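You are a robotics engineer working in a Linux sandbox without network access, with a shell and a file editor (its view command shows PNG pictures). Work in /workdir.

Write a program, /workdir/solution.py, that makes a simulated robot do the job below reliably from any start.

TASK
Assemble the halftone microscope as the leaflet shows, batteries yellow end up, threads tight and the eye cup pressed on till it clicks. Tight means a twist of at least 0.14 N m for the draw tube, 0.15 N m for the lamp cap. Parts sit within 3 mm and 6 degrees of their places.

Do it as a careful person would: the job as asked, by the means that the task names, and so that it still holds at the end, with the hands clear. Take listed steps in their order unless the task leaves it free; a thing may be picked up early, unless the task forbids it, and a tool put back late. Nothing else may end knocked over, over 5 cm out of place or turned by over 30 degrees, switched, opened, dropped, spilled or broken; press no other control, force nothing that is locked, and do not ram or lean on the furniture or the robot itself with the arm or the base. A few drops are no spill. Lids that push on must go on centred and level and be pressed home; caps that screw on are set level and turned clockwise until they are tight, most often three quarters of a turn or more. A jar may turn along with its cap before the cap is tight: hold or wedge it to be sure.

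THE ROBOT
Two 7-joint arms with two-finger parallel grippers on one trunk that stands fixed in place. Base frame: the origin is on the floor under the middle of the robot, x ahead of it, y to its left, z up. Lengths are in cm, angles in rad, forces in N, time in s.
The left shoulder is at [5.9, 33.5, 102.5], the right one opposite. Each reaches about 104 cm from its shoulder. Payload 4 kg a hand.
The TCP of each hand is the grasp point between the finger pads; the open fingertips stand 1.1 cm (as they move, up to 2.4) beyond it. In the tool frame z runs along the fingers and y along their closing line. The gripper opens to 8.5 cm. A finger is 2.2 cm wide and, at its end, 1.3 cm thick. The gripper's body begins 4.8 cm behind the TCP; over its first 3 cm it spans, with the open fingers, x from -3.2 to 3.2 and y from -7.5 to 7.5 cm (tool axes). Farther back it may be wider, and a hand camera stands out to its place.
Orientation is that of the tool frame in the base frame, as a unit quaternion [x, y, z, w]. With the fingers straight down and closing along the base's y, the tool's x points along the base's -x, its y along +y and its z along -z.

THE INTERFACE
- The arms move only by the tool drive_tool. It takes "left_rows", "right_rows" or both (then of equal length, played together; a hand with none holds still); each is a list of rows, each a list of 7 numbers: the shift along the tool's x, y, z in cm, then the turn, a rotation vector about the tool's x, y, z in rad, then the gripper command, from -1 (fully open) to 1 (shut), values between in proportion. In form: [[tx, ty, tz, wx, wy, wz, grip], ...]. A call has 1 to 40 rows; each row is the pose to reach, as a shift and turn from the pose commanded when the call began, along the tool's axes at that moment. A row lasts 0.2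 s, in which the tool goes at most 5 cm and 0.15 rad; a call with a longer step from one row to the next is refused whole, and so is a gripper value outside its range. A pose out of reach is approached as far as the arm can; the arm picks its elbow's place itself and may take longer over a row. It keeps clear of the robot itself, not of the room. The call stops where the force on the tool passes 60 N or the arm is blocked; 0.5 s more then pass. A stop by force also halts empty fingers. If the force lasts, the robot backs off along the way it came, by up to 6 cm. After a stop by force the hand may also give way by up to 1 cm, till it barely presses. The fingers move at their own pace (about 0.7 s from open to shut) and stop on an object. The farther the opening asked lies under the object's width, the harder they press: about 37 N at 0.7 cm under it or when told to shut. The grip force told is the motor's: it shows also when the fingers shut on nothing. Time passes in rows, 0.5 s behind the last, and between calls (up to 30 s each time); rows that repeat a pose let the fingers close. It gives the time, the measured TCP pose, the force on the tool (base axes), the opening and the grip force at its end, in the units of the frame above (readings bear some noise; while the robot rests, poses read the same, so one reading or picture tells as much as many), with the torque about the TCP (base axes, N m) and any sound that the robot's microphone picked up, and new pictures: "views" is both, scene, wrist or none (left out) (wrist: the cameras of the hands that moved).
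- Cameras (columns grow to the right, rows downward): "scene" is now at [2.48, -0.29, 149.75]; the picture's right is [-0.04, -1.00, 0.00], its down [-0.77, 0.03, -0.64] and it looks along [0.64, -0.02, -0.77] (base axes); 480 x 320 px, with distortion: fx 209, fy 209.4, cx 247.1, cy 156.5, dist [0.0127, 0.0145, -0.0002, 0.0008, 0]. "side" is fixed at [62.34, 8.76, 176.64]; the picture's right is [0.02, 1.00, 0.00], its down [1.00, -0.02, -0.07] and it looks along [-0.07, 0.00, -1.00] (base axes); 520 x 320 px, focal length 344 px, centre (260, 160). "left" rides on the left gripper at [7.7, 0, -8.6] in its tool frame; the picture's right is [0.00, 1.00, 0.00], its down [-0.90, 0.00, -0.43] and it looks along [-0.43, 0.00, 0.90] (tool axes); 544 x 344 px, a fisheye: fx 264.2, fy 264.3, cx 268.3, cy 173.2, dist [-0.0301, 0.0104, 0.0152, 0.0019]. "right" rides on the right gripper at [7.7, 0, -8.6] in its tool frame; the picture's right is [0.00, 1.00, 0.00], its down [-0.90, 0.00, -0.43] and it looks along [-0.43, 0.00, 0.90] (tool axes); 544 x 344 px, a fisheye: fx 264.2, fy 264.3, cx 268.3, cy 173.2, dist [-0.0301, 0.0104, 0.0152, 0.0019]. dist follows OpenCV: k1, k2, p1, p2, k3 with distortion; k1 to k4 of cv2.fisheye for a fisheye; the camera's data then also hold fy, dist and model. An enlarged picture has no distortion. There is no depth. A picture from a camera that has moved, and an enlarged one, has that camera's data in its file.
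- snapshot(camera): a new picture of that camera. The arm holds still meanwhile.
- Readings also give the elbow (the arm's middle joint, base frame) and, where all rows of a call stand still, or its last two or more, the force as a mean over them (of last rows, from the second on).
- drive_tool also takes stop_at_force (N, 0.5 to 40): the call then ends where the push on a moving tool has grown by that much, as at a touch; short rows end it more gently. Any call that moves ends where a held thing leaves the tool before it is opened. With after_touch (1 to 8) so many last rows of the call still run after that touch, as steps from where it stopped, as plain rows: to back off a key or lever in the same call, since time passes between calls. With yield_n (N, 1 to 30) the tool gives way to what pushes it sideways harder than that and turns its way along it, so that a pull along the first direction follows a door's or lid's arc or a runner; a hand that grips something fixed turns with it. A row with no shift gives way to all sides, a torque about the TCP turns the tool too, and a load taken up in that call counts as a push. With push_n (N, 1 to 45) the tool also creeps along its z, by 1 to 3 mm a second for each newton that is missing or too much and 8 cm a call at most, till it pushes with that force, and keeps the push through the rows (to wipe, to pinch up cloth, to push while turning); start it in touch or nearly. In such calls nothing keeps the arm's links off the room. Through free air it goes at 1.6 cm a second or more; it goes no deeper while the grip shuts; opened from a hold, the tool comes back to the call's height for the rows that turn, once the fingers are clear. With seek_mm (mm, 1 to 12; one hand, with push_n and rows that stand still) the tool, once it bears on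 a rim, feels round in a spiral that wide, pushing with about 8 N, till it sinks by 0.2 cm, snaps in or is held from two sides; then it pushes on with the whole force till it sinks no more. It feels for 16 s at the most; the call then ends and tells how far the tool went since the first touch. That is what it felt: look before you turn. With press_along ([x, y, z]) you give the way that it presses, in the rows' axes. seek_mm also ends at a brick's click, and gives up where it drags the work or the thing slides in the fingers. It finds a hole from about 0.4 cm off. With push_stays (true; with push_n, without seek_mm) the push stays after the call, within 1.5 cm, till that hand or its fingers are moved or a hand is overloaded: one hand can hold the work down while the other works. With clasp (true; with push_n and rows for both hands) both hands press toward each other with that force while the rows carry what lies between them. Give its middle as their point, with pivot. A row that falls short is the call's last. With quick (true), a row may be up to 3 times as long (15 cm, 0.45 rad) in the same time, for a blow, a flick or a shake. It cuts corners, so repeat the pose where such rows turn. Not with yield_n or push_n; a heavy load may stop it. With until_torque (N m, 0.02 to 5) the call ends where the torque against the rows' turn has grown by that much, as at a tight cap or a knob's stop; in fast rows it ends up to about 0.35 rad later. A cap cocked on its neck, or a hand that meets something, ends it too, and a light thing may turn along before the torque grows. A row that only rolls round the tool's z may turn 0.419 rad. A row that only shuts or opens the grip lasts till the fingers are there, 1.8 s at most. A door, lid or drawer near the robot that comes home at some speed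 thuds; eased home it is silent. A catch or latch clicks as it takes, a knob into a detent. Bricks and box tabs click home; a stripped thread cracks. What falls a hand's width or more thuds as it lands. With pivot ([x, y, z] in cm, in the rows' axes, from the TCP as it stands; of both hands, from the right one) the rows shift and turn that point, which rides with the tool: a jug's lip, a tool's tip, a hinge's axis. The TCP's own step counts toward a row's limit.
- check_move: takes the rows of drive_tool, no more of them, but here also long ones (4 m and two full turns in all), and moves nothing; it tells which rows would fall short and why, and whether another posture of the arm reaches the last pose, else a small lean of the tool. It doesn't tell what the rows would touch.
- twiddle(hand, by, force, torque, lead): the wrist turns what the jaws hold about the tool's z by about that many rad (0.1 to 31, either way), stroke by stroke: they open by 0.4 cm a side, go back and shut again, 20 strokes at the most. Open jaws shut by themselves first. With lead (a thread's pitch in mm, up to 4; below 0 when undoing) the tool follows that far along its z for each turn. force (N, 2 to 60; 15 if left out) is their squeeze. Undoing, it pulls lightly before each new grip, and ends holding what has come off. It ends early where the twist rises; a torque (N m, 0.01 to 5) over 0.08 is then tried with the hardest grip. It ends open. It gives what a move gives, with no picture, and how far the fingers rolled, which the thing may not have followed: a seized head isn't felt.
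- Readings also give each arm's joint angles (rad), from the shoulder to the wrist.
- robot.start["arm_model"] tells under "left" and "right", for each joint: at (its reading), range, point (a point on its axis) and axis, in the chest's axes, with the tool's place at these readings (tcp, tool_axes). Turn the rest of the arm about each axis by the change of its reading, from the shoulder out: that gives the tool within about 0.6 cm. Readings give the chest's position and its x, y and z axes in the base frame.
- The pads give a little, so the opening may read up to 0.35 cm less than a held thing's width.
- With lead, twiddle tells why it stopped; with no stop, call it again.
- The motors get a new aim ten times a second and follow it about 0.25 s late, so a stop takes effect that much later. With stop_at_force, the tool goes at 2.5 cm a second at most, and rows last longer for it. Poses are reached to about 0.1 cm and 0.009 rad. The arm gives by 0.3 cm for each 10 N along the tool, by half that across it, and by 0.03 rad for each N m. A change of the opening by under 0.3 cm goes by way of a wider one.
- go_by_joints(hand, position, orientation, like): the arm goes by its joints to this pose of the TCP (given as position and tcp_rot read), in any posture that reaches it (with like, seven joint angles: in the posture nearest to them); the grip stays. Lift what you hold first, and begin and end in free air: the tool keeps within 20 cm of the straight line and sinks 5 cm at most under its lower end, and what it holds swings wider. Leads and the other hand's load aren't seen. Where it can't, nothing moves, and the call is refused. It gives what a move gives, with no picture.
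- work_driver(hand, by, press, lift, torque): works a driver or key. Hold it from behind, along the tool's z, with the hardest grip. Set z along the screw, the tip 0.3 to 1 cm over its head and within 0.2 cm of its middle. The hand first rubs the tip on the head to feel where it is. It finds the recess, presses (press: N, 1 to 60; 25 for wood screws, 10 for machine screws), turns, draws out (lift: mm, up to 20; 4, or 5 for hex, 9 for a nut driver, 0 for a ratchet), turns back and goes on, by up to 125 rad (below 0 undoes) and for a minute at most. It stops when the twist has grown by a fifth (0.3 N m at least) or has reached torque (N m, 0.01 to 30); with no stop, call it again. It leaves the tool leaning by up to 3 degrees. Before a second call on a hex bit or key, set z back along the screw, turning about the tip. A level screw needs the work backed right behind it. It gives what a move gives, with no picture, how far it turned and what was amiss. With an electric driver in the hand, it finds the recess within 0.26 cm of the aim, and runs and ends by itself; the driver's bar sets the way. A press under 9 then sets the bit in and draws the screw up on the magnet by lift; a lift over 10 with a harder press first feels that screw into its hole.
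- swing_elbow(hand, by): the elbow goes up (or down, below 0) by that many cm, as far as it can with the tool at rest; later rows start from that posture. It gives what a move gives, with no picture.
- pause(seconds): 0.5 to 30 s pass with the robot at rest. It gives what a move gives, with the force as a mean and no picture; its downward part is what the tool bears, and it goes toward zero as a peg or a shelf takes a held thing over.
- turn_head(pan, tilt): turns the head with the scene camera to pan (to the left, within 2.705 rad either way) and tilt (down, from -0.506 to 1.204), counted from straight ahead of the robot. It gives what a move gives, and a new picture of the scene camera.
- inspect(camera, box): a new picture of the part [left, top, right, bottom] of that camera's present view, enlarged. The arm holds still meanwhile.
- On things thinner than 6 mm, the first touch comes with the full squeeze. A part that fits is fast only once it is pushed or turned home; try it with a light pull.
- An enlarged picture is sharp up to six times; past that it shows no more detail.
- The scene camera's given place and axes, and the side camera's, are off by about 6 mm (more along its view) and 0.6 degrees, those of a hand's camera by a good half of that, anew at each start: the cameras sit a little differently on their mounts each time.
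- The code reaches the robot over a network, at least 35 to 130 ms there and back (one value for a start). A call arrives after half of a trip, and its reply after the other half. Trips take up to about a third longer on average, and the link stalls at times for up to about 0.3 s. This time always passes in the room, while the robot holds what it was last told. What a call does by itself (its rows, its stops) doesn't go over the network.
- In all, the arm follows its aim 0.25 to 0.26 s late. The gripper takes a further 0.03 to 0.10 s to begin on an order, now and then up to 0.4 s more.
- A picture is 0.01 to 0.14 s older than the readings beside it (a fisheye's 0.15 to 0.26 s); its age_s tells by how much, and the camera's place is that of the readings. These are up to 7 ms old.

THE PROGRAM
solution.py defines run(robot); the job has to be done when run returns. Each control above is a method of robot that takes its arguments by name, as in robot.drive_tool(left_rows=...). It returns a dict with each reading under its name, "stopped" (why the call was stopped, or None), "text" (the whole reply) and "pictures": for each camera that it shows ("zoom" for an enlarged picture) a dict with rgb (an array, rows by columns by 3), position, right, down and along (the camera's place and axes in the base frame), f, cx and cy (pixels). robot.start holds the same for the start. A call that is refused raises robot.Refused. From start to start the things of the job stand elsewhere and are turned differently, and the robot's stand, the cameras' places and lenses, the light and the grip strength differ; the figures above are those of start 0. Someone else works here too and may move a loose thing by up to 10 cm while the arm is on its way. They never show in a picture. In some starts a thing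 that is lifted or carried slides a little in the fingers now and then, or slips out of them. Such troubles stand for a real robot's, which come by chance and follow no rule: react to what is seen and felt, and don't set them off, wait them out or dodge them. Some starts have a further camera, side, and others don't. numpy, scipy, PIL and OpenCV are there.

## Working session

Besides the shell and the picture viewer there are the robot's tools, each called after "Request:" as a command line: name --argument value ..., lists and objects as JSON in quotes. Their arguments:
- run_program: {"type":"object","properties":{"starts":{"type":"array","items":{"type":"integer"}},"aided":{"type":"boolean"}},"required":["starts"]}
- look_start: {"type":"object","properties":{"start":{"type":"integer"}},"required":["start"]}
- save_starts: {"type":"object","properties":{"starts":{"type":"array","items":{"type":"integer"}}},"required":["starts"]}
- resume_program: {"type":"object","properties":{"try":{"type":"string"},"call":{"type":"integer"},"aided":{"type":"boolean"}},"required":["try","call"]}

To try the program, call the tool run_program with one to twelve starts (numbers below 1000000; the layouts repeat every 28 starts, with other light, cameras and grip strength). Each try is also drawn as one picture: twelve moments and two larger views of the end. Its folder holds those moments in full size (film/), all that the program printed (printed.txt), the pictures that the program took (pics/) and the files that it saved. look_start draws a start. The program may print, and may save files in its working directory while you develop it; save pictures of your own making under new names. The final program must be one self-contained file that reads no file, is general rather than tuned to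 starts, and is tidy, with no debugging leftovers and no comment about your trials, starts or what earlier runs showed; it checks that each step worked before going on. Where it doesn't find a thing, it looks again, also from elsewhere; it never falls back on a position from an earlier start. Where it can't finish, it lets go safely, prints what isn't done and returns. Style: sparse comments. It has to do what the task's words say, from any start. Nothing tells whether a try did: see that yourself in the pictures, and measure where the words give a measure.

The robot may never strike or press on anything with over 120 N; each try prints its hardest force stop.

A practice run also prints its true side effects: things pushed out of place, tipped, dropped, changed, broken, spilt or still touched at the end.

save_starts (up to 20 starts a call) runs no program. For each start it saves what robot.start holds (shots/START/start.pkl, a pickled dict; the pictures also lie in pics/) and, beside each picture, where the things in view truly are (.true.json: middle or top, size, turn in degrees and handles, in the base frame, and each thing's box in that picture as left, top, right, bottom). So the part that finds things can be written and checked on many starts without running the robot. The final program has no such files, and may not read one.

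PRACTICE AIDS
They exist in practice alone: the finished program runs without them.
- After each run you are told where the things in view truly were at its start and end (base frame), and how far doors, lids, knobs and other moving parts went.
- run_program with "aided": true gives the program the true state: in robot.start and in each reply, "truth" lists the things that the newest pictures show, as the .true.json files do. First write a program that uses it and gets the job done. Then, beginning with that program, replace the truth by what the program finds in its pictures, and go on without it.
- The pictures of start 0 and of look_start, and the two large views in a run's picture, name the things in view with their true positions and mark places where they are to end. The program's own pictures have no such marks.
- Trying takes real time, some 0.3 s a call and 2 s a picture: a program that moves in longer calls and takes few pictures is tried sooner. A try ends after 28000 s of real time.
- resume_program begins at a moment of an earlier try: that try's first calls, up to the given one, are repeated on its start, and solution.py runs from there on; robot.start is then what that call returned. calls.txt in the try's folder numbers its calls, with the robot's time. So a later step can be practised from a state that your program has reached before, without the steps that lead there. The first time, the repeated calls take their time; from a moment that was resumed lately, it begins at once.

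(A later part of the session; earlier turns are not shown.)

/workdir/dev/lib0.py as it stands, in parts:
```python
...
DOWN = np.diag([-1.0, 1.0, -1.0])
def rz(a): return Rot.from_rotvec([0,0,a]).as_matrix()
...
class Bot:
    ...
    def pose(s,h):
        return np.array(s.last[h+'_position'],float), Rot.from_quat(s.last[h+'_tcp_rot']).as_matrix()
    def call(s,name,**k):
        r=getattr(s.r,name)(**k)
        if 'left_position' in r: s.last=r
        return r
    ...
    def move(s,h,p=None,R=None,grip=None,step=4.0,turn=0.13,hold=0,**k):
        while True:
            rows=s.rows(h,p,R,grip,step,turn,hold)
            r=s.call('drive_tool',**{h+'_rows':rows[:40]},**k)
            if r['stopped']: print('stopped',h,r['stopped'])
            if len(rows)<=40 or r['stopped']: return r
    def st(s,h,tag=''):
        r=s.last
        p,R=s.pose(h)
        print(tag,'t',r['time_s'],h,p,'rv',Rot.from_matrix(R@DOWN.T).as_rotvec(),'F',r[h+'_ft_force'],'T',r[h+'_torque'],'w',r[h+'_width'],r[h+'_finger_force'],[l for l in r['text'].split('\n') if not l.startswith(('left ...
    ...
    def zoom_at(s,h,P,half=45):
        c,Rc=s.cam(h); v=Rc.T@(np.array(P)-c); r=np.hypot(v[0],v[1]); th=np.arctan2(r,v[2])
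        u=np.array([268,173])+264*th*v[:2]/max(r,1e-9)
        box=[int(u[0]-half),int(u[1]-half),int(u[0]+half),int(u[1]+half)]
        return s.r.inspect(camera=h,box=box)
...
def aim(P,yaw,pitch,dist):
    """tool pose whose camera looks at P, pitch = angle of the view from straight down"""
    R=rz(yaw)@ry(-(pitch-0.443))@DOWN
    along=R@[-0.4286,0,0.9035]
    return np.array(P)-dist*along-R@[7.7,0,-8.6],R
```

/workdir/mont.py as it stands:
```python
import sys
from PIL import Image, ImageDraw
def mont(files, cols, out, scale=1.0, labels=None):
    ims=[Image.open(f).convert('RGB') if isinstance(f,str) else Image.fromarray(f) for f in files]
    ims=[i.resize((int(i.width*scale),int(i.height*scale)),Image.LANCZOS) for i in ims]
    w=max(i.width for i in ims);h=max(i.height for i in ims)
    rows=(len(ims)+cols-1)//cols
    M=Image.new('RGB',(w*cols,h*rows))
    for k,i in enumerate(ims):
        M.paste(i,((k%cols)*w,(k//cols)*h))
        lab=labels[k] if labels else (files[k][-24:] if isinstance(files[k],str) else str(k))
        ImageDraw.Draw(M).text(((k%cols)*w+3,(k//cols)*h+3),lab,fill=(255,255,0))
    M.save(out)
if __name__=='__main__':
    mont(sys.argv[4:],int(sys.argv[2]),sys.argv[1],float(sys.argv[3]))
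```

Request:
run_program --starts '[0]' --aided true

```text
start 0: the program ran to its end; ended at 29 s after 32 calls; force stops 0; side effects: none; picture: runs/004_start0/film.png
truly, at the start (base frame, cm): microscope stand middle [67.7, -23.3, 79.8], turned -13.0 degrees; objective lens middle [51.9, 13.3, 75.2], turned -78.0 degrees; spacer ring middle [52.7, 30.5, 75.2], turned 87.0 degrees; scale ring middle [60.7, 5.6, 75.6], turned -105.0 degrees; eyepiece middle [63.7, 11.4, 76.9], turned -24.0 degrees; lamp battery middle [77.2, 29.6, 76.5], turned -90.0 degrees; lamp battery middle [66.1, 33.2, 76.5], turned 65.0 degrees; draw tube middle [75.7, 7.2, 76.9], turned -18.0 degrees; eye cup middle [54.6, -8.7, 75.0], turned 135.0 degrees; lamp cap middle [62.7, -4.1, 75.0], turned -82.0 degrees; microscope parts board middle [63.2, 15.1, 75.5], turned -89.0 degrees
truly, at the end (base frame, cm): microscope stand middle [67.7, -23.3, 79.8], turned -13.0 degrees; objective lens middle [51.9, 13.3, 75.2], turned -78.0 degrees; spacer ring middle [52.7, 30.5, 75.2], turned 87.0 degrees; scale ring middle [60.7, 5.6, 75.6], turned -105.0 degrees; eyepiece middle [63.7, 11.4, 76.9], turned -24.0 degrees; lamp battery middle [77.2, 29.6, 76.5], turned -90.0 degrees; lamp battery middle [66.1, 33.2, 76.5], turned 65.0 degrees; draw tube middle [75.7, 7.2, 76.9], turned -18.0 degrees; eye cup middle [54.6, -8.7, 75.0], turned 135.0 degrees; lamp cap middle [62.7, -4.1, 75.0], turned -82.0 degrees; microscope parts board middle [63.2, 15.1, 75.5], turned -89.0 degrees
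 the tool's z of: [0.698, -6.109]"]
eyepiece t 8.2 left [59.78 11.72 87.11] rv [ 0.    -0.212 -0.006] F [0.0, 0.0, 0.2] T [0.01, 0.0, 0.01] w 8.53 0.1 ["left joints allow a turn about the tool's z of: [1.047, -6.283]"]
scale ring t 10.1 left [56.69  5.6  86.33] rv [ 0.    -0.214  0.002] F [-1.0, -0.3, -0.2] T [-0.01, -0.01, 0.02] w 8.53 0.1 ["left joints allow a turn about the tool's z of: [1.222, -6.283]"]
lamp battery t 12.4 left [61.74 33.07 87.2 ] rv [-0.008 -0.206  0.002] F [0.4, 0.3, 0.1] T [0.01, 0.0, 0.0] w 8.53 0.0 ["left joints allow a turn about the tool's z of: [0.698, -6.283]"]
lamp cap t 15.1 left [58.82 -3.89 85.51] rv [ 0.008 -0.202  0.004] F [1.0, 0.7, 0.7] T [-0.03, 0.04, -0.01] w 8.53 0.1 ["left joints allow a turn about the tool's z of: [1.047, -6.109]"]
eye cup t 16.2 left [54.38 -6.45 85.68] rv [ 0.004 -0.204 -0.002] F [-0.5, 0.2, 0.0] T [0.04, 0.0, 0.0] w 8.53 0.0 ['left hand out of reach, approached as far as the arm can: row 2 (row 2: the arm would meet the other arm; short by 1.3 cm and 0.0 rad)', "left joints allow a turn about the tool's z of: [1.222, -0.524]"]
objective lens t 18.1 left [48.01 13.18 85.69] rv [-0.008 -0.208 -0.002] F [-0.5, -0.1, 0.2] T [-0.04, 0.02, 0.02] w 8.53 0.0 ["left joints allow a turn about the tool's z of: [1.396, -6.283]"]
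spacer ring t 20.0 left [48.69 30.63 85.94] rv [ 0.004 -0.208  0.004] F [0.0, -0.5, -0.2] T [0.02, 0.03, 0.0] w 8.53 0.0 ["left joints allow a turn about the tool's z of: [1.047, -6.283]"]
stand t 24.4 right [ 65.91 -22.9   99.52] rv [-0.002  0.229 -0.002] F [0.2, 0.8, 0.3] T [0.04, 0.01, -0.03] w 8.51 0.1 ['right hand out of reach, approached as far as the arm can: row 7 (row 7: joint 6 at its end (1 is at the shoulder); short by 1.2 cm and 0.017 rad)', "right joints allow a turn about the tool's z of: [5.934, -0.175]"]
stand t 27.5 right [ 62.19 -30.15  96.6 ] rv [ 0.109 -0.179  0.779] F [-0.6, 0.4, -0.2] T [0.0, -0.03, -0.01] w 8.51 0.0 ['right hand out of reach, approached as far as the arm can: row 8 (row 8: joint 7 at its end (1 is at the shoulder); short by 1.2 cm and 0.14 rad)', "right joints allow a turn about the tool's z of: [6.109, 0.0]"]
stand t 28.4 right [ 62.18 -30.12  96.62] rv [ 0.107 -0.177  0.779] F [-0.1, -0.5, 0.1] T [0.01, 0.04, -0.04] w 8.51 0.1 ['right hand out of reach, approached as far as the arm can: row 1 (row 1: joint 7 at its end (1 is at the shoulder); short by 1.7 cm and 0.122 rad)', "right joints allow a turn about the tool's z of: [6.109, 0.0]"]
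```

```bash
cd /workdir; ls runs/004_start0/pics | tr '\n' ' '; head -c 1800 runs/004_start0/printed.txt; python3 mont.py v/a.png 3 1 $(ls runs/004_start0/pics/*zoom.png | head -6);  python3 mont.py v/b.png 4 0.8 $(ls runs/004_start0/pics/*zoom.png | tail -11)
```

```text
000_left.json 000_left.png 000_right.json 000_right.png 000_scene.json 000_scene.png 000_side.json 000_side.png 002_left.json 002_left.png 003_zoom.json 003_zoom.png 004_zoom.json 004_zoom.png 005_zoom.json 005_zoom.png 006_zoom.json 006_zoom.png 007_zoom.json 007_zoom.png 008_zoom.json 008_zoom.png 012_zoom.json 012_zoom.png 014_zoom.json 014_zoom.png 016_zoom.json 016_zoom.png 019_zoom.json 019_zoom.png 021_zoom.json 021_zoom.png 023_zoom.json 023_zoom.png 026_zoom.json 026_zoom.png 028_zoom.json 028_zoom.png 032_zoom.json 032_zoom.png 034_zoom.json 034_zoom.png 036_zoom.json 036_zoom.png  t 2.1 left [ 75.54  14.04 103.74] rv [ 0.004 -0.553 -0.002] F [0.5, 0.0, 0.9] T [0.02, -0.01, 0.0] w 8.53 0.0 ["left joints allow a turn about the tool's z of: [0.698, -6.283]"]
dict_keys(['stopped', 'text', 'taken', 'truth', 'pictures']) taken
3.59 times; it has an f, cx and cy of its own {'position': array([ 64.36,  14.06, 107.04]), 'right': array([0.001, 1.   , 0.004]), 'down': array([ 0.541, -0.004,  0.841]), 'along': array([ 0.841,  0.001, -0.541]), 'f': 947.8, 'cx': -103.7, 'cy': 70.4, 'age_s': 0.2}
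3.56 times; it has an f, cx and cy of its own {'position': array([ 64.34,  14.08, 107.02]), 'right': array([0.001, 1.   , 0.004]), 'down': array([ 0.54 , -0.003,  0.842]), 'along': array([ 0.842,  0.002, -0.54 ]), 'f': 940.5, 'cx': -99.2, 'cy': 500.1, 'age_s': 0.177}
4.17 times; it has an f, cx and cy of its own {'position': array([ 64.34,  14.09, 107.03]), 'right': array([0.   , 1.   , 0.004]), 'down': array([ 0.54 , -0.003,  0.842]), 'along': array([ 0.842,  0.002, -0.54 ]), 'f': 1101.6, 'cx': 277.8, 'cy': 53.5, 'age_s': 0.198}
4.14 times; it has an f, cx and cy of its own {'position': array([ 64.34,  14.09, 107.03]), 'right': array([0.   , 1.   , 0.003]), 'down': array([ 0.54 , -0.003,  0.842]), 'along': array([ 0.842,  0.002, -0.54 ]), 'f': 1094.0, 'cx': 278.0, 'cy': 514.2, 'age_s': 0.175}
3.55 times; it has an f, cx and cy of its own {'position': array([ 64.34,  14.08, 107.03]), 'right': array([0.   , 1.   , 0.003]), 'down': array([ 0.54 , -0.003,  0.842]), 'along': array([ 0.842,  0.002, -0.54 ]), 'f': 938.1, 'cx': 655.5, 'cy': 71.3, 'age_s': 0.205}
3.52 times; it has an f, cx and cy of its own {'position': array([ 64.34,  14.08, 107.02]), 'right': array([0.   , 1.   , 0.003]), 'down': array([ 0.54 , -0.003,  0.842]), 'along': array([ 0.842,  0.002, -0.54 ]), 'f
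```

View /workdir/v/a.png

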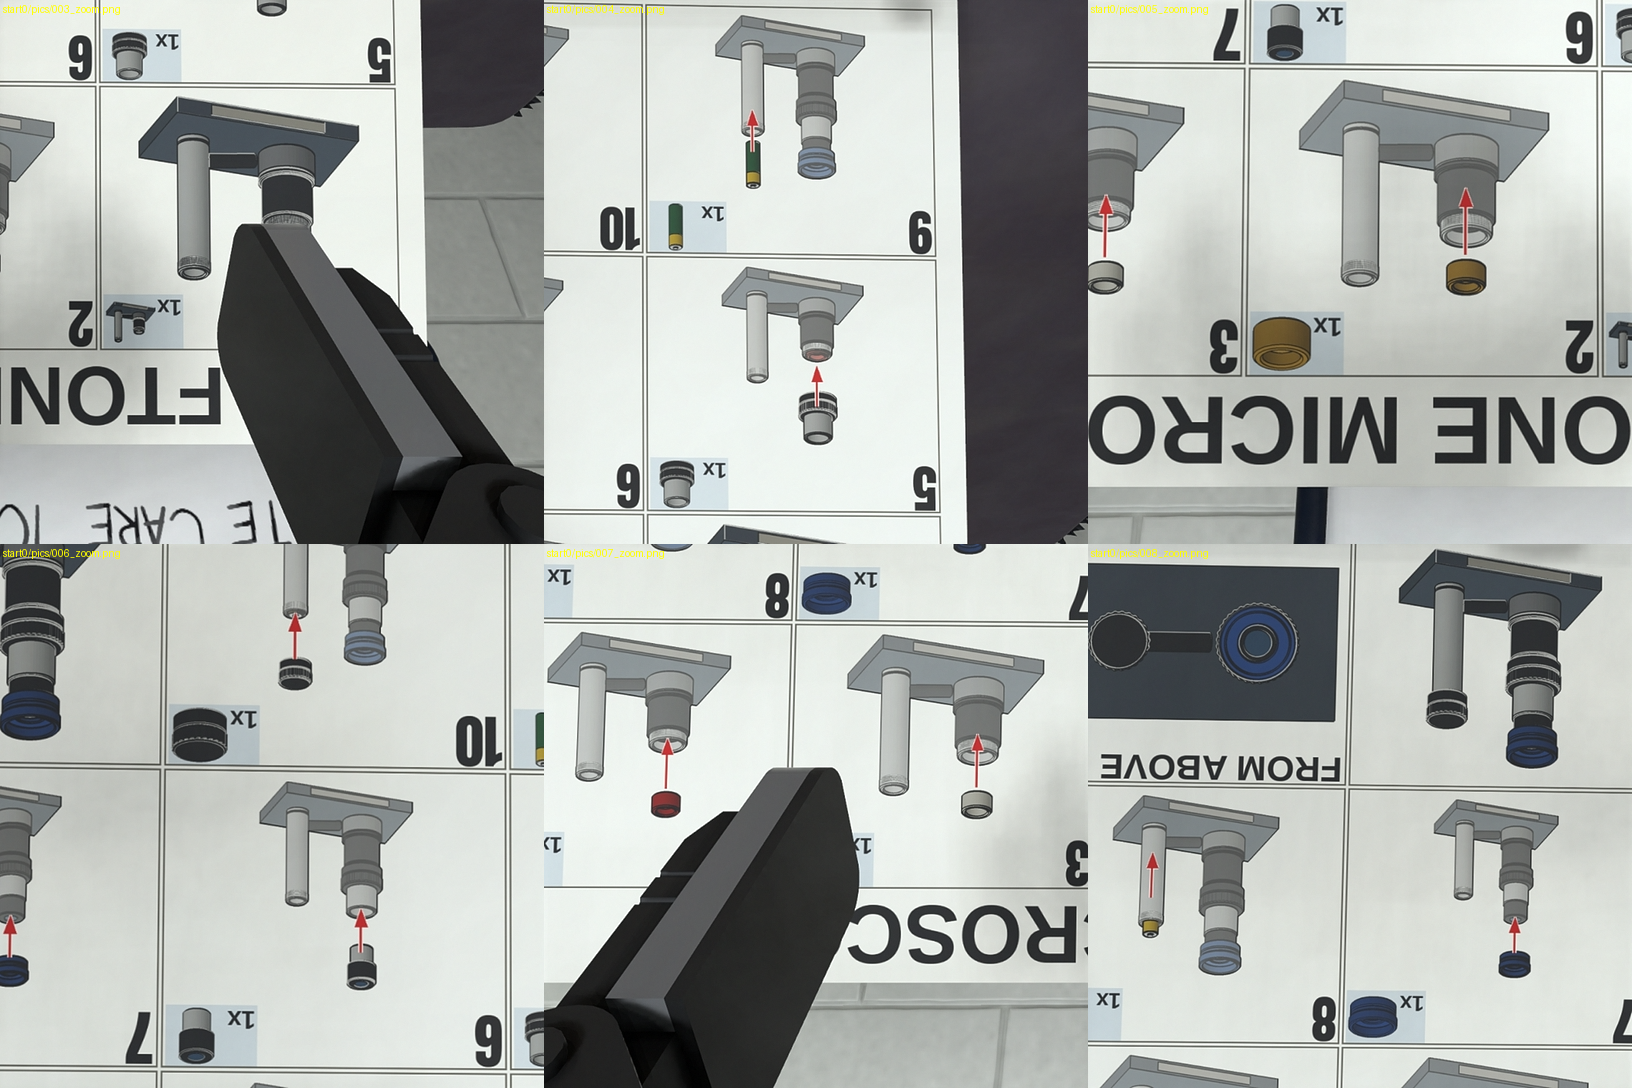

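View /workdir/v/b.png

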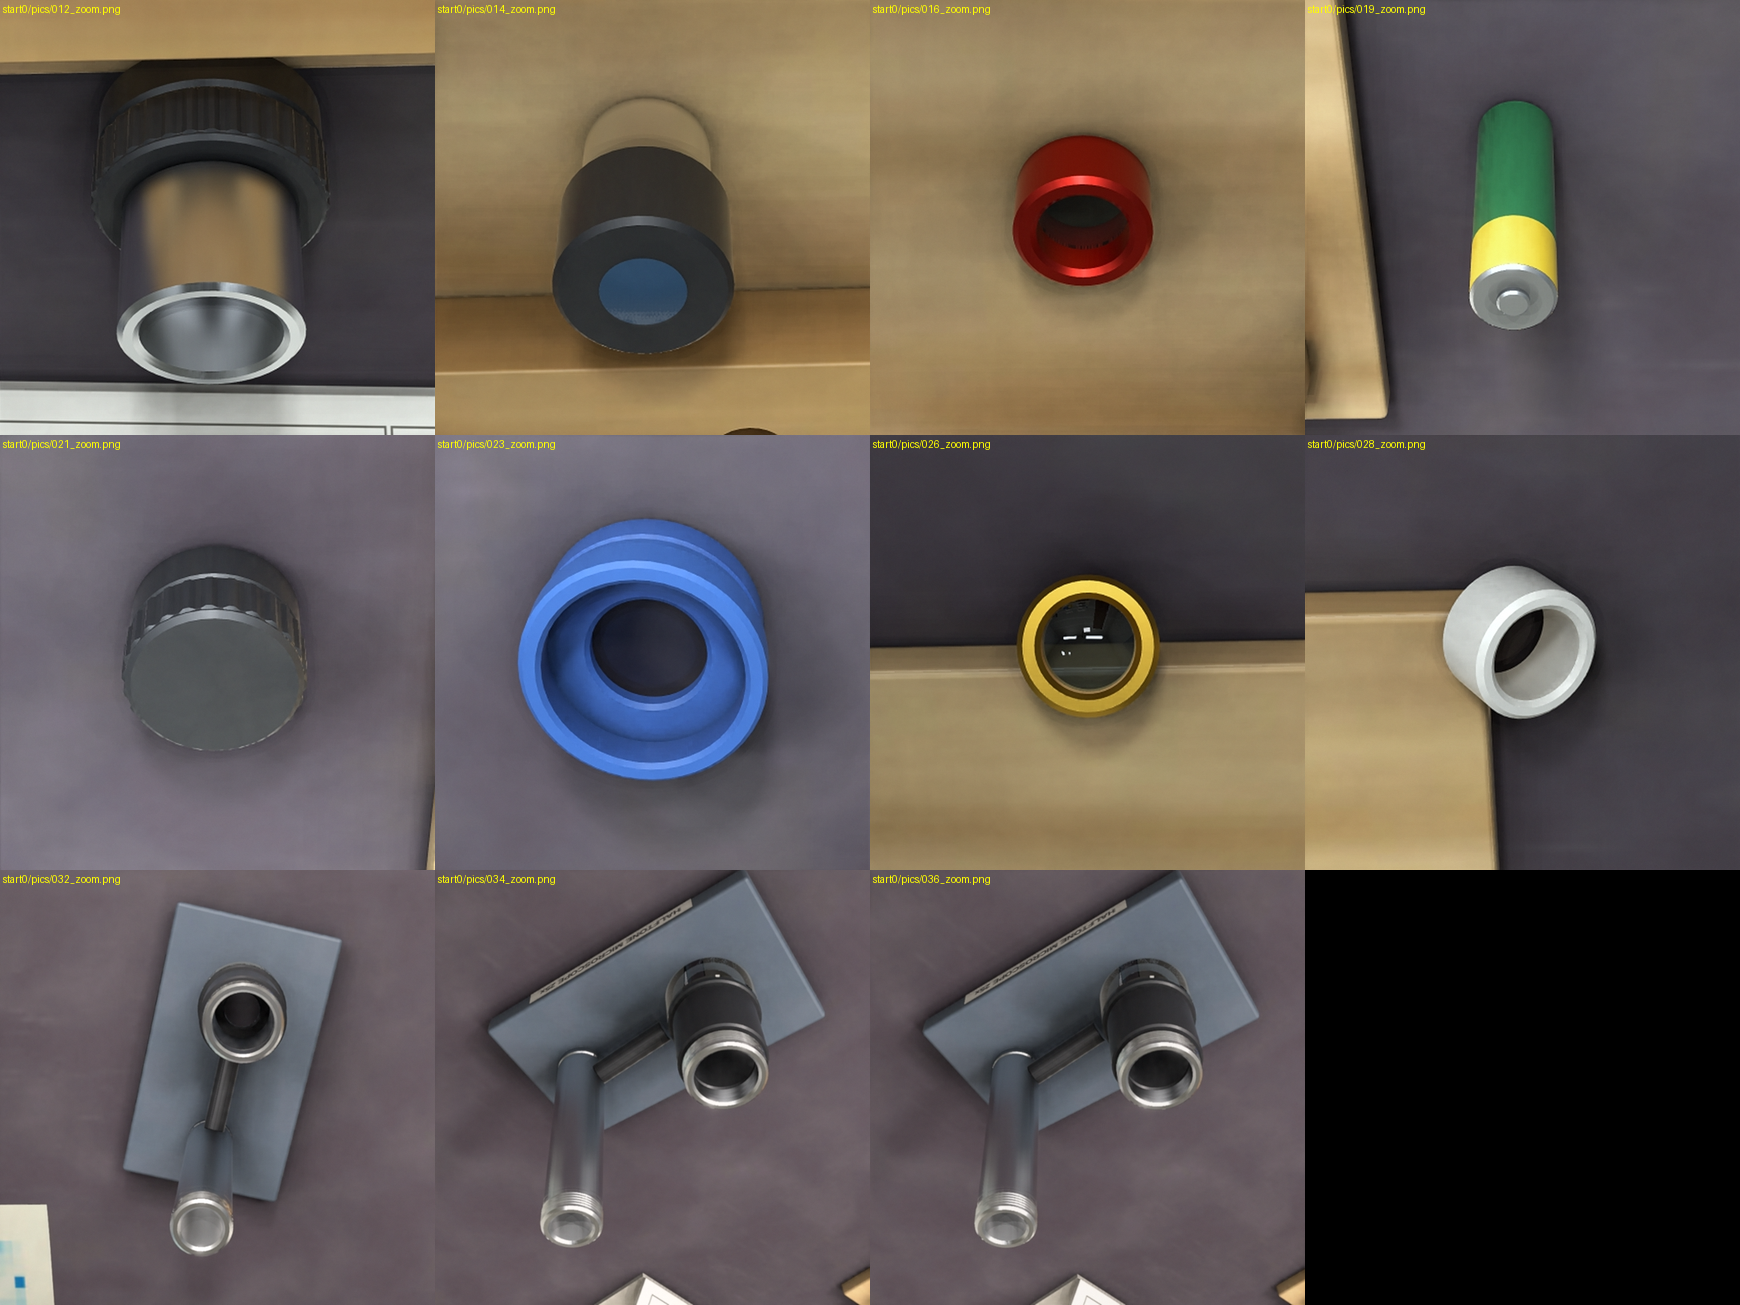

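```bash
cd /workdir; cat > dev/e2.py <<'EOF'
def run(robot):
    b=Bot(robot)
    T={}
    for t in robot.start['truth']: T[t['name']]=t
    D=[]
    def shot(h,P,half,tag):
        r=b.zoom_at(h,P,half); D.append(dict(tag=tag,hand=h,pic=r['pictures']['zoom'],pose=b.pose(h),joints=b.last[h+'_joint angles']))
    b.move('left',[40,45,105],DOWN)
    h='right'
    P=np.array(T['microscope stand']['centre'])+[0,0,1]
    for yaw,pitch,d in ((0,0.45,26),(0,0.9,26),(-0.8,0.8,26),(-1.5,0.45,26),(-1.5,1.25,27),(-2.2,0.6,26),(-2.9,0.45,26),(-1.5,0.45,33),(-0.5,0.45,21)):
        p,R=aim(P,yaw,pitch,d)
        b.move(h,p,R,hold=2); b.st(h,'stand')
        shot(h,P,80,'stand')
    print(robot.check_move(right_rows=[[0,0,0,0,0,0,-1],[-40,0,0,0,0,0,-1],[0,0,0,0,0,-2,-1]]))
    print(robot.check_move(right_rows=[[0,0,-3,0,0,0,-1]]))
    b.move(h,[50,-20,100],DOWN)
    for n in ('eye cup','lamp cap','scale ring'):
        P=T[n]['centre']
        for yaw,pitch,d in ((0.3,0.45,20),(0.3,1.2,22),(-1.0,0.5,20)):
            p,R=aim(P,yaw,pitch,d)
            b.move(h,p,R,hold=2); b.st(h,n)
            shot(h,P,45,n)
    b.move(h,[45,-40,105],DOWN)
    h='left'
    b.move(h,[55,20,100],DOWN)
    for n in ('eyepiece','draw tube','lamp battery'):
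        P=T[n]['centre']
        for yaw,pitch,d in ((-0.3,0.5,22),(-0.3,1.2,24),(0.7,0.6,22)):
            p,R=aim(P,yaw,pitch,d)
            b.move(h,p,R,hold=2); b.st(h,n)
            shot(h,P,45,n)
    # repeatability
    b.move(h,[55,25,100],DOWN)
    for k in range(4):
        b.move(h,[55,25,100],DOWN); b.st(h,'rep')
    for k in range(3):
        b.call('drive_tool',left_rows=[[0.03,0,0,0,0,0,-1]]); b.st(h,'small')
    b.call('pause',seconds=1); b.st(h,'pause')
    # gripper seen by the other hand
    b.move('left',[50,10,100],rz(np.pi/2)@DOWN); b.st('left')
    p,R=aim([50,10,106],1.0,1.45,33)
    b.move('right',p,R); b.st('right')
    for g in (-1,0.2,1):
        b.move('left',grip=g,hold=5); b.st('left')
        D.append(dict(tag='lpose',pose=b.pose('left'),w=b.last['left_width']))
        shot('right',[50,10,106],110,'gripper')
    pickle.dump(D,open('data.pkl','wb'))
EOF
cat dev/lib0.py dev/e2.py > solution.py
```

```text
(no output)
```

Request:
run_program --starts '[0]' --aided true

```text
start 0: the program ran to its end; ended at 116 s after 77 calls; force stops 0; side effects: none; picture: runs/005_start0/film.png
truly, at the start (base frame, cm): microscope stand middle [67.7, -23.3, 79.8], turned -13.0 degrees; objective lens middle [51.9, 13.3, 75.2], turned -78.0 degrees; spacer ring middle [52.7, 30.5, 75.2], turned 87.0 degrees; scale ring middle [60.7, 5.6, 75.6], turned -105.0 degrees; eyepiece middle [63.7, 11.4, 76.9], turned -24.0 degrees; lamp battery middle [77.2, 29.6, 76.5], turned -90.0 degrees; lamp battery middle [66.1, 33.2, 76.5], turned 65.0 degrees; draw tube middle [75.7, 7.2, 76.9], turned -18.0 degrees; eye cup middle [54.6, -8.7, 75.0], turned 135.0 degrees; lamp cap middle [62.7, -4.1, 75.0], turned -82.0 degrees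; microscope parts board middle [63.2, 15.1, 75.5], turned -89.0 degrees
truly, at the end (base frame, cm): microscope stand middle [67.7, -23.3, 79.8], turned -13.0 degrees; objective lens middle [51.9, 13.3, 75.2], turned -78.0 degrees; spacer ring middle [52.7, 30.5, 75.2], turned 87.0 degrees; scale ring middle [60.7, 5.6, 75.6], turned -105.0 degrees; eyepiece middle [63.7, 11.4, 76.9], turned -24.0 degrees; lamp battery middle [77.2, 29.6, 76.5], turned -90.0 degrees; lamp battery middle [66.1, 33.2, 76.5], turned 65.0 degrees; draw tube middle [75.7, 7.2, 76.9], turned -18.0 degrees; eye cup middle [54.6, -8.7, 75.0], turned 135.0 degrees; lamp cap middle [62.7, -4.1, 75.0], turned -82.0 degrees; microscope parts board middle [63.2, 15.1, 75.5], turned -89.0 degrees; leaflet middle [91.8, 10.8, 87.3], turned -91.0 degrees
truly, parts that move: plate cleaner flip lid turns from 0 (shut) to 140 (open) degrees: 125 at the start, 125 to 125 on the way, 125 at the end

lamp battery t 93.0 left [63.37 30.97 87.37] rv [ 0.057 -0.151  0.705] F [0.1, 0.4, 0.8] T [-0.03, -0.01, 0.03] w 8.53 0.0 ["left joints allow a turn about the tool's z of: [1.396, -6.109]"]
rep t 95.7 left [ 55.06  24.98 100.06] rv [-0.004  0.006  0.006] F [0.6, -0.8, -0.5] T [0.04, -0.03, -0.01] w 8.53 0.0 ["left joints allow a turn about the tool's z of: [0.873, -5.934]"]
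rep t 96.5 left [ 55.04  25.03 100.05] rv [ 0.006 -0.004 -0.004] F [-0.1, 0.5, 0.3] T [0.01, 0.03, -0.01] w 8.53 0.0 ["left joints allow a turn about the tool's z of: [0.873, -5.934]"]
rep t 97.3 left [55.04 25.02 99.97] rv [0.    0.002 0.002] F [-0.6, 0.0, 0.5] T [0.01, -0.01, 0.03] w 8.53 0.0 ["left joints allow a turn about the tool's z of: [0.873, -5.934]"]
rep t 98.1 left [ 55.03  24.92 100.08] rv [0.002 0.    0.   ] F [0.4, 0.6, -0.5] T [-0.03, 0.03, -0.04] w 8.53 0.1 ["left joints allow a turn about the tool's z of: [0.873, -5.934]"]
small t 99.0 left [ 55.03  24.88 100.08] rv [0.002 0.    0.   ] F [-0.2, -0.1, -0.7] T [0.01, -0.01, 0.04] w 8.53 0.0 ["left joints allow a turn about the tool's z of: [0.873, -5.934]"]
small t 99.8 left [ 55.03  24.88 100.07] rv [0.002 0.    0.   ] F [0.0, -0.4, 0.2] T [-0.02, 0.01, 0.02] w 8.53 0.0 ["left joints allow a turn about the tool's z of: [0.873, -5.934]"]
small t 100.6 left [ 55.03  24.88 100.08] rv [0.002 0.    0.   ] F [-0.6, 0.2, 0.2] T [-0.01, -0.01, 0.0] w 8.53 0.1 ["left joints allow a turn about the tool's z of: [0.873, -5.934]"]
pause t 102.2 left [ 55.03  24.88 100.08] rv [0.002 0.    0.   ] F [0.1, 0.9, -0.8] T [0.02, 0.0, 0.03] w 8.53 0.1 []
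 t 105.5 left [ 49.94   9.99 100.08] rv [0.    0.004 1.571] F [0.2, 0.8, -0.9] T [-0.05, 0.02, 0.01] w 8.53 0.0 ["left joints allow a turn about the tool's z of: [2.793, -4.189]"]
 t 109.0 right [ 38.48  -8.11 111.86] rv [ 0.499 -0.922  0.904] F [0.1, 1.0, 1.3] T [-0.02, 0.03, 0.04] w 8.51 0.0 ["right joints allow a turn about the tool's z of: [6.283, -0.873]"]
 t 110.8 left [ 49.92   9.98 100.07] rv [0.    0.    1.569] F [0.8, 0.2, 0.6] T [-0.03, 0.01, 0.01] w 8.53 0.0 ["left joints allow a turn about the tool's z of: [2.793, -4.189]"]
 t 113.5 left [ 49.92   9.98 100.07] rv [0.    0.    1.569] F [-0.4, -0.1, -0.5] T [0.01, 0.01, 0.0] w 3.44 0.0 ["left joints allow a turn about the tool's z of: [2.793, -4.189]"]
 t 115.8 left [ 49.92   9.98 100.07] rv [0.    0.    1.569] F [0.4, 0.3, 0.1] T [-0.01, 0.0, 0.04] w 0.0 29.7 ["left joints allow a turn about the tool's z of: [2.793, -4.189]"]
```

```bash
cd /workdir; ls runs/005*; cut -c1-330 runs/005*/printed.txt | sed 's/"[a-z]* joints allow a turn about the tool.s z of//' | head -24
```

```text
calls.txt
data.pkl
film
film.png
pics
printed.txt
solution.py
stand t 4.8 right [ 64.09 -23.48  95.62] rv [ 0.002 -0.004  0.   ] F [0.0, 0.1, 0.1] T [0.03, 0.01, 0.0] w 8.51 0.2 [: [6.283, -0.524]"]
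stand t 6.9 right [ 58.18 -23.16  92.76] rv [-0.006 -0.46   0.002] F [0.1, 0.0, -0.2] T [0.0, -0.01, 0.01] w 8.51 0.1 [: [6.283, -1.222]"]
stand t 9.4 right [ 61.79 -17.24  93.45] rv [-0.138 -0.335 -0.795] F [0.0, 0.3, -0.4] T [-0.01, -0.01, -0.01] w 8.51 0.1 [: [5.76, -1.745]"]
stand t 11.8 right [ 67.46 -19.77  95.76] rv [-0.004 -0.007 -1.497] F [0.2, -0.5, 0.0] T [-0.02, 0.01, -0.02] w 8.51 0.0 [: [4.712, -1.92]"]
stand t 14.2 right [ 66.75 -10.78  89.9 ] rv [-0.515 -0.555 -1.435] F [1.0, 0.0, 0.4] T [0.01, 0.02, 0.05] w 8.51 0.1 ['right hand out of reach, approached as far as the arm can: row 7 (row 7: joint 4, 6 at its end (1 is at the shoulder); short by 1.7 cm and 0.122 rad)', : [4.189, 
stand t 20.4 right [ 68.57 -14.19  91.81] rv [-0.359 -0.387 -1.769] F [0.3, -0.1, 0.5] T [0.0, 0.01, 0.03] w 8.51 0.0 ['right hand out of reach, approached as far as the arm can: row 4 (row 4: joint 4, 5, 6 at its end (1 is at the shoulder); short by 1.5 cm and 0.122 rad)', : [4.01
stand t 23.5 right [ 71.03 -22.44  95.74] rv [-0.015  0.003 -2.905] F [-0.1, -0.5, 0.2] T [0.0, 0.0, -0.01] w 8.51 0.0 [: [3.142, -3.142]"]
stand t 26.9 right [ 67.25 -16.77 101.96] rv [-0.004 -0.007 -1.496] F [0.0, 0.2, 0.2] T [-0.01, 0.01, 0.03] w 8.51 0.1 [: [4.363, -1.92]"]
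stand t 29.6 right [ 66.44 -22.48  91.08] rv [-0.002 -0.012 -0.503] F [-0.4, -0.2, -0.1] T [0.0, -0.01, -0.04] w 8.51 0.0 [: [5.76, -1.047]"]
{'stopped': None, 'text': 'right hand would fall short: row 2, 3 (row 2: joint 4 at its end (1 is at the shoulder); short by 27.9 cm and 0.0 rad; another posture of the arm reaches the last pose)', 'right hand would fall short': 'row 2, 3 (row 2: joint 4 at its end (1 is at the shoulder); short by 27.9 cm and 0.0 rad; another po
{'stopped': None, 'text': 'every row is in reach', 'every row is in reach': '', 'truth': [{'name': 'microscope stand', 'centre': [67.7, -23.3, 79.8], 'size': [13.6, 8.0, 11.6], 'yaw': -13.0, 'tilt': 0, 'foot_top_z': [74.0, 85.6]}, {'name': 'objective lens', 'centre': [51.9, 13.3, 75.2], 'size': [2.4, 2.4, 1.4], 'yaw': -78.0, 'ti
eye cup t 33.7 right [53.64 -9.03 84.65] rv [0.002 0.    0.301] F [0.1, -0.7, -0.7] T [0.01, 0.01, -0.01] w 8.51 0.0 [: [6.283, -0.873]"]
eye cup t 36.8 right [ 46.02 -11.44  81.9 ] rv [ 0.113 -0.757  0.286] F [0.4, -1.1, 0.2] T [-0.02, 0.02, 0.02] w 8.51 0.0 [: [4.363, -3.316]"]
eye cup t 40.3 right [53.96 -7.42 84.41] rv [-0.033 -0.046 -1.   ] F [0.3, -0.5, -0.6] T [-0.01, -0.01, -0.01] w 8.51 0.1 [: [5.411, -2.269]"]
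lamp cap t 43.7 right [61.77 -4.38 84.56] rv [-0.004 -0.01   0.301] F [-0.6, 0.9, 1.0] T [-0.02, 0.0, 0.02] w 8.51 0.0 [: [6.283, -0.698]"]
lamp cap t 46.4 right [54.09 -6.76 81.89] rv [ 0.117 -0.75   0.282] F [0.3, -0.3, -0.3] T [-0.01, 0.01, -0.02] w 8.51 0.0 [: [4.887, -3.316]"]
lamp cap t 50.0 right [61.88 -2.86 84.43] rv [-0.027 -0.054 -1.   ] F [0.5, -1.0, 0.1] T [0.03, -0.01, -0.01] w 8.51 0.1 [: [5.061, -1.92]"]
scale ring t 53.3 right [59.86  5.33 85.11] rv [ 0.    -0.01   0.303] F [0.6, 0.6, -0.4] T [0.0, 0.0, 0.0] w 8.51 0.1 [: [5.76, -0.698]"]
scale ring t 55.9 right [52.19  2.88 82.68] rv [ 0.117 -0.748  0.286] F [-0.6, 1.5, 0.6] T [0.03, 0.0, 0.0] w 8.51 0.1 [: [4.712, -3.491]"]
scale ring t 59.4 right [59.87  6.71 84.9 ] rv [-0.035 -0.052 -1.001] F [0.1, -0.7, 1.0] T [0.01, -0.02, 0.01] w 8.51 0.0 [: [4.189, -1.92]"]
eyepiece t 69.2 left [61.23 12.02 88.13] rv [-0.006 -0.058 -0.299] F [-0.2, 0.4, 0.0] T [0.0, -0.01, -0.03] w 8.53 0.0 [: [0.524, -6.283]"]
eyepiece t 72.2 left [53.52 14.85 84.6 ] rv [-0.119 -0.748 -0.286] F [0.9, 0.7, -0.2] T [-0.01, 0.0, 0.01] w 8.53 0.0 [: [2.967, -4.887]"]
eyepiece t 75.4 left [60.99  9.19 87.59] rv [ 0.057 -0.151  0.701] F [0.5, 0.6, -0.4] T [-0.01, 0.01, 0.02] w 8.53 0.0 [: [1.745, -5.585]"]
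draw tube t 78.3 left [73.48  7.84 88.13] rv [-0.012 -0.058 -0.301] F [0.7, -0.2, 0.1] T [0.03, 0.0, 0.01] w 8.53 0.2 [: [0.175, -5.934]"]
```

```bash
cd /workdir; cat > /tmp/s.py <<'EOF'
import pickle,sys
sys.path.insert(0,'/workdir')
from mont import mont
D=pickle.load(open('runs/005_start0/data.pkl','rb'))
for i,d in enumerate(D):
    if 'pic' in d: print(i,d['tag'],d['pic']['rgb'].shape,d['pic']['f'],d['joints'])
    else: print(i,d)
ix=[4,10,13,16,19,22,25,28,30,32]
mont([D[i]['pic']['rgb'] for i in [4,10,13,19,22,25,28,30,32]],3,'v/a.png',1.0)
EOF
python3 /tmp/s.py
```

```text
0 stand (544, 544, 3) 837.3 [-0.166, 0.853, -0.782, 1.049, 0.565, 1.431, 2.644]
1 stand (544, 544, 3) 835.3 [-0.304, 0.525, -0.792, 1.88, 0.977, 0.635, 2.063]
2 stand (544, 544, 3) 837.3 [0.14, 0.719, -0.565, 1.356, 0.771, 1.19, 1.45]
3 stand (544, 544, 3) 837.3 [0.028, 0.904, -0.536, 0.82, 0.422, 1.499, 1.23]
4 stand (544, 544, 3) 836.0 [0.609, 1.391, -0.157, 0.068, 0.799, 2.0, 1.203]
5 stand (544, 544, 3) 836.6 [0.468, 1.339, -0.557, 0.021, 0.981, 2.007, 0.997]
6 stand (544, 544, 3) 836.0 [0.019, 1.023, -0.586, 0.571, 0.489, 1.632, -0.086]
7 stand (544, 544, 3) 837.3 [0.068, 0.953, -0.799, 0.585, 0.642, 1.742, 1.164]
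8 stand (544, 544, 3) 836.6 [-0.187, 1.011, -0.979, 1.011, 0.798, 1.447, 2.037]
9 eye cup (544, 544, 3) 1564.4 [-0.068, 1.009, -1.089, 1.45, 0.915, 1.237, 2.318]
10 eye cup (544, 544, 3) 1564.4 [0.038, 0.911, -0.897, 2.491, 2.354, 1.171, 0.654]
11 eye cup (544, 544, 3) 1562.1 [0.026, 0.997, -1.016, 1.407, 0.911, 1.25, 0.995]
12 lamp cap (544, 544, 3) 1562.1 [0.073, 1.204, -1.208, 1.03, 1.082, 1.464, 2.431]
13 lamp cap (544, 544, 3) 1564.4 [-0.08, 1.068, -1.084, 2.187, 2.231, 1.131, 1.052]
14 lamp cap (544, 544, 3) 1564.4 [0.143, 1.213, -1.189, 0.979, 1.115, 1.499, 1.11]
15 scale ring (544, 544, 3) 1559.9 [0.288, 1.295, -1.346, 0.819, 1.227, 1.593, 2.365]
16 scale ring (544, 544, 3) 1562.1 [0.134, 1.176, -1.208, 2.018, 2.112, 1.321, 1.129]
17 scale ring (544, 544, 3) 1562.1 [0.368, 1.328, -1.388, 0.721, 1.323, 1.667, 1.068]
18 eyepiece (544, 544, 3) 1562.1 [-0.075, 0.981, -0.997, 1.241, 0.841, 1.276, 2.543]
19 eyepiece (544, 544, 3) 1559.9 [-0.272, 0.86, -0.988, 2.325, 2.327, 0.894, 0.981]
20 eyepiece (544, 544, 3) 1564.4 [0.059, 0.993, -0.97, 1.223, 0.96, 1.332, 1.408]
21 draw tube (544, 544, 3) 1559.9 [0.22, 1.285, -1.119, 0.37, 1.063, 1.625, 2.892]
22 draw tube (544, 544, 3) 1564.4 [-0.213, 0.984, -0.988, 1.909, 2.105, 0.766, 1.375]
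23 draw tube (544, 544, 3) 1562.1 [0.34, 1.283, -0.988, 0.342, 1.091, 1.627, 1.827]
24 lamp battery (544, 544, 3) 1559.9 [-0.559, 1.126, -1.321, 1.295, 1.098, 1.414, 2.782]
25 lamp battery (544, 544, 3) 1562.1 [-1.129, 1.229, -1.382, 2.276, 2.171, 0.777, 1.927]
26 lamp battery (544, 544, 3) 1562.1 [-0.473, 1.107, -1.318, 1.396, 1.225, 1.426, 1.587]
27 {'tag': 'lpose', 'pose': (array([ 49.92,   9.98, 100.07]), array([[-0.00141343, -0.999999  ,  0.        ],
       [-0.999999  ,  0.00141343,  0.        ],
       [-0.        ,  0.        , -1.        ]])), 'w': 8.53}
28 gripper (544, 544, 3) 568.6 [-0.815, 1.058, -2.334, 2.274, 1.44, 1.0, 2.218]
29 {'tag': 'lpose', 'pose': (array([ 49.92,   9.98, 100.07]), array([[-0.00141343, -0.999999  ,  0.        ],
       [-0.999999  ,  0.00141343,  0.        ],
       [-0.        ,  0.        , -1.        ]])), 'w': 3.44}
30 gripper (544, 544, 3) 568.6 [-0.815, 1.058, -2.334, 2.274, 1.44, 1.0, 2.218]
31 {'tag': 'lpose', 'pose': (array([ 49.92,   9.98, 100.07]), array([[-0.00141343, -0.999999  ,  0.        ],
       [-0.999999  ,  0.00141343,  0.        ],
       [-0.        ,  0.        , -1.        ]])), 'w': 0.0}
32 gripper (544, 544, 3) 568.6 [-0.815, 1.058, -2.334, 2.274, 1.44, 1.0, 2.218]
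```

View /workdir/v/a.png

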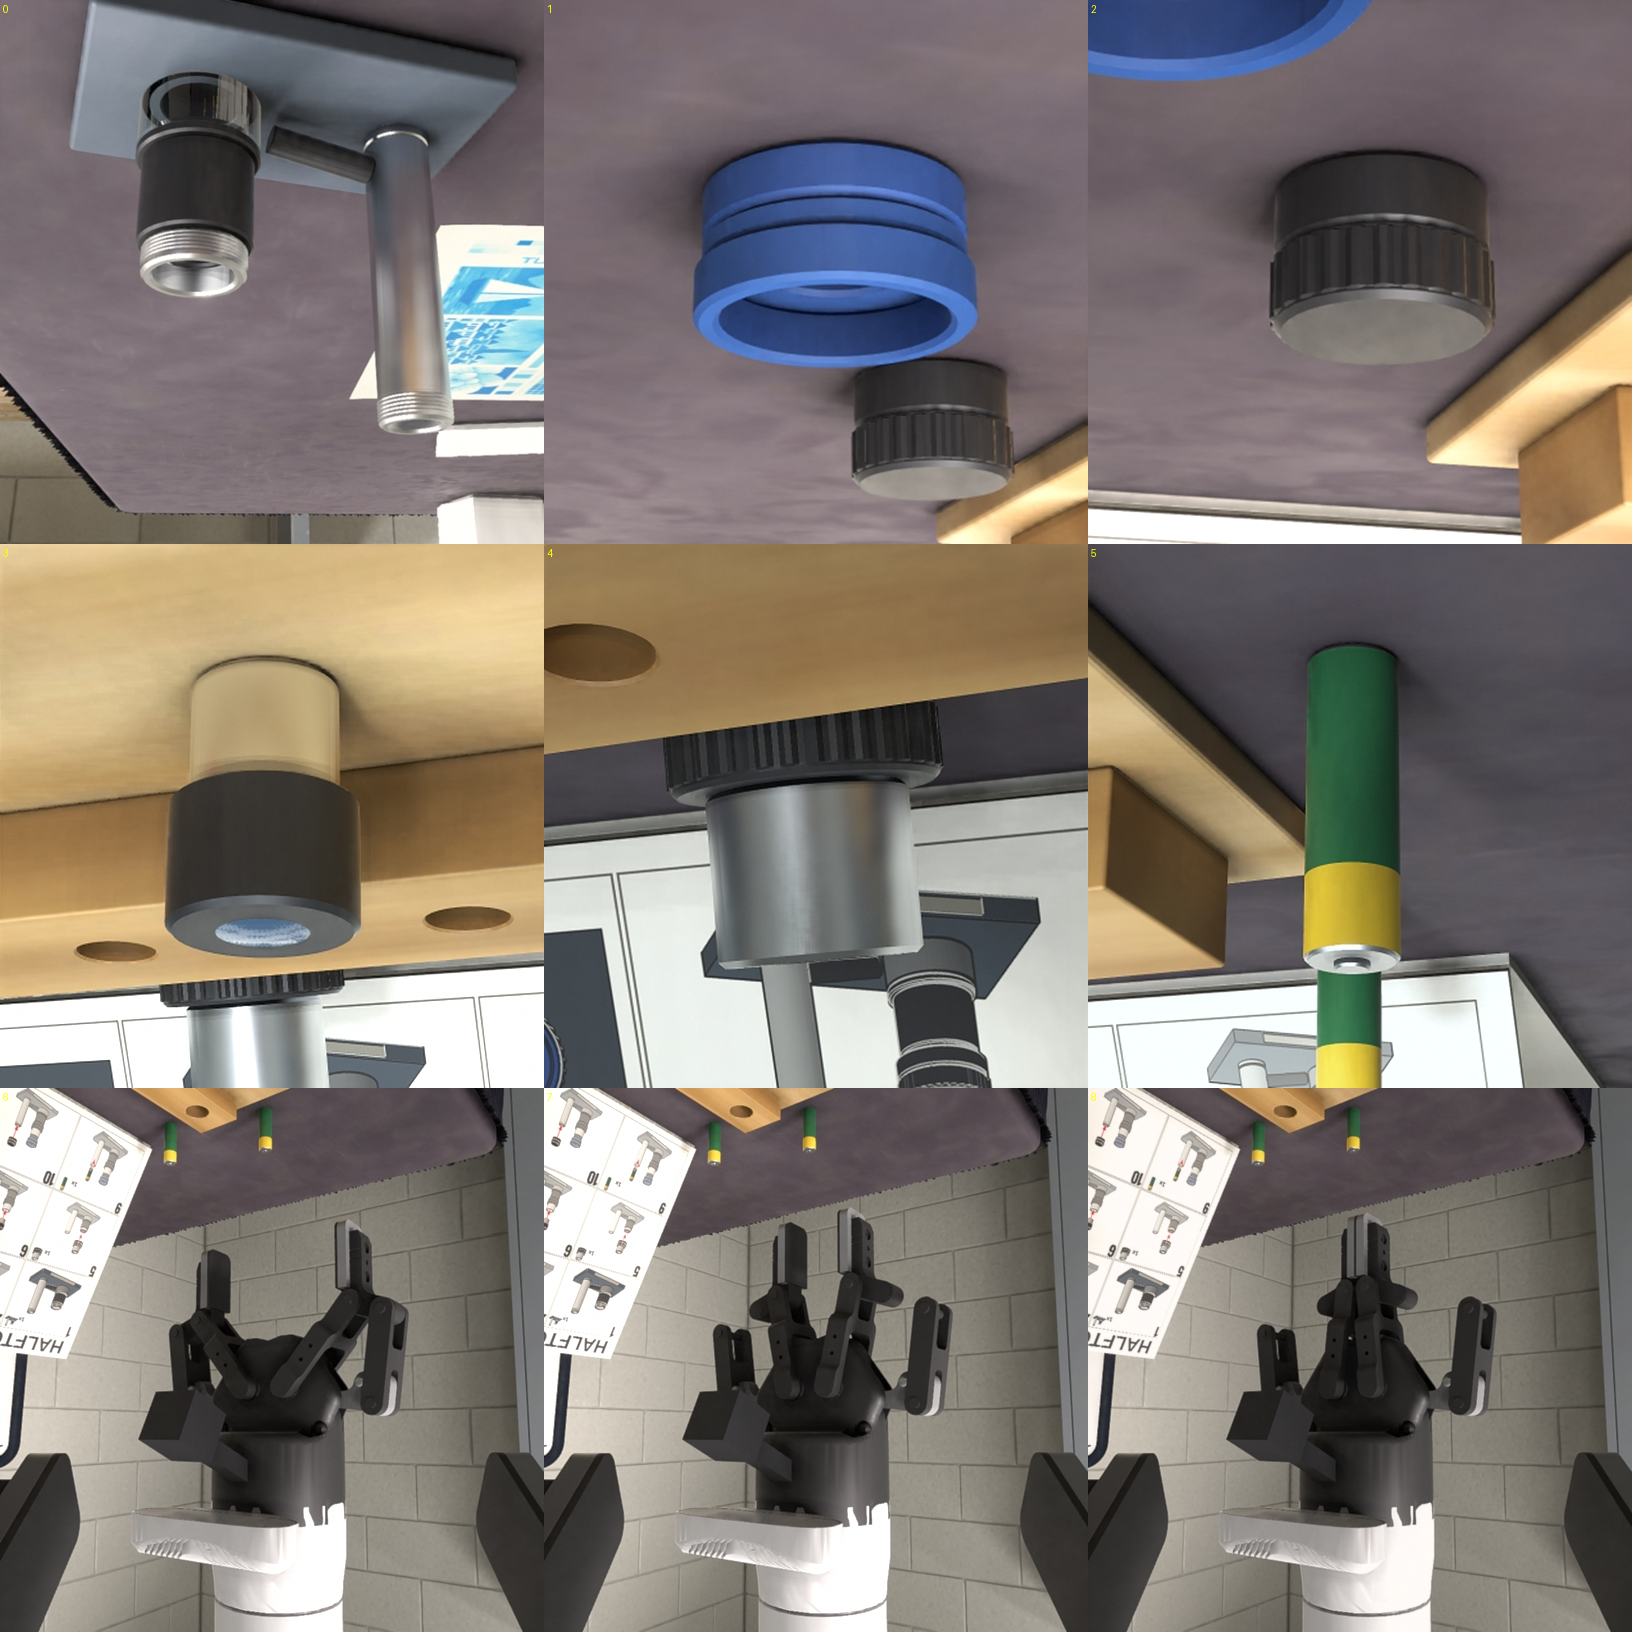

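```bash
cd /workdir; cat > dev/meas.py <<'EOF'
import numpy as np, cv2, pickle, sys
from scipy.spatial.transform import Rotation as Rot
from scipy.ndimage import map_coordinates
from scipy.optimize import least_squares
np.set_printoptions(precision=3, suppress=True, linewidth=160)
class V:
    def __init__(s,pic,hand=None):
        s.rgb=pic['rgb']; s.C0=np.array(pic['position'],float); s.R0=np.array([pic['right'],pic['down'],pic['along']],float).T
        s.f=pic['f']; s.c=np.array([pic['cx'],pic['cy']])-0.5; s.hand=hand
        s.img=cv2.GaussianBlur(np.sqrt(s.rgb.astype(np.float32)+8),(0,0),1.0)
    def cam(s,m):
        return s.C0+s.R0@m[:3], s.R0@Rot.from_rotvec(m[3:]).as_matrix()
    def proj(s,X,m=np.zeros(6)):
        C,R=s.cam(m); v=(X-C)@R
        return s.f*v[...,:2]/v[...,2:]+s.c
    def ray(s,u,m=np.zeros(6)):
        C,R=s.cam(m); d=R@np.array([*(np.array(u)-s.c)/s.f,1]); return C,d/np.linalg.norm(d)
def rect(v,p,m,rr=2.6,h0=-0.5,h1=5.5,k=100,a=np.array([0,0,1.])):
    C,R=v.cam(m); d=p-C; s=np.cross(d,a); s/=np.linalg.norm(s)
    r,h=np.meshgrid(np.arange(-rr,rr,1/k),np.arange(h1,h0,-1/k))
    u=v.proj(p+r[...,None]*s+h[...,None]*a,m).astype(np.float32)
    im=cv2.remap(v.rgb,u[...,0],u[...,1],cv2.INTER_CUBIC)
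    im=(255*(im/255.)**0.7).astype(np.uint8)
    for x in np.arange(np.ceil(-rr*2)/2,rr,0.5):
        X=int(round((x+rr)*k)); im[::6,X]=(0,255,0); cv2.putText(im,'%g'%x,(X-8,10),0,0.33,(255,255,0))
    for y in np.arange(np.ceil(h0*2)/2,h1,0.5):
        Y=min(int(round((h1-y)*k)),im.shape[0]-1); im[Y,::6]=(0,255,0); cv2.putText(im,'%g'%y,(0,Y+4),0,0.33,(255,255,0))
    return im
EOF
cat > /tmp/s.py <<'EOF'
import sys; sys.path[:0]=['/workdir','/workdir/dev']
from meas import *
from mont import mont
D=pickle.load(open('runs/005_start0/data.pkl','rb'))
mont([D[i]['pic']['rgb'] for i in [0,1,2,3,6,8]],3,'v/a.png',1.0)
EOF
python3 /tmp/s.py
```

```text
(no output)
```

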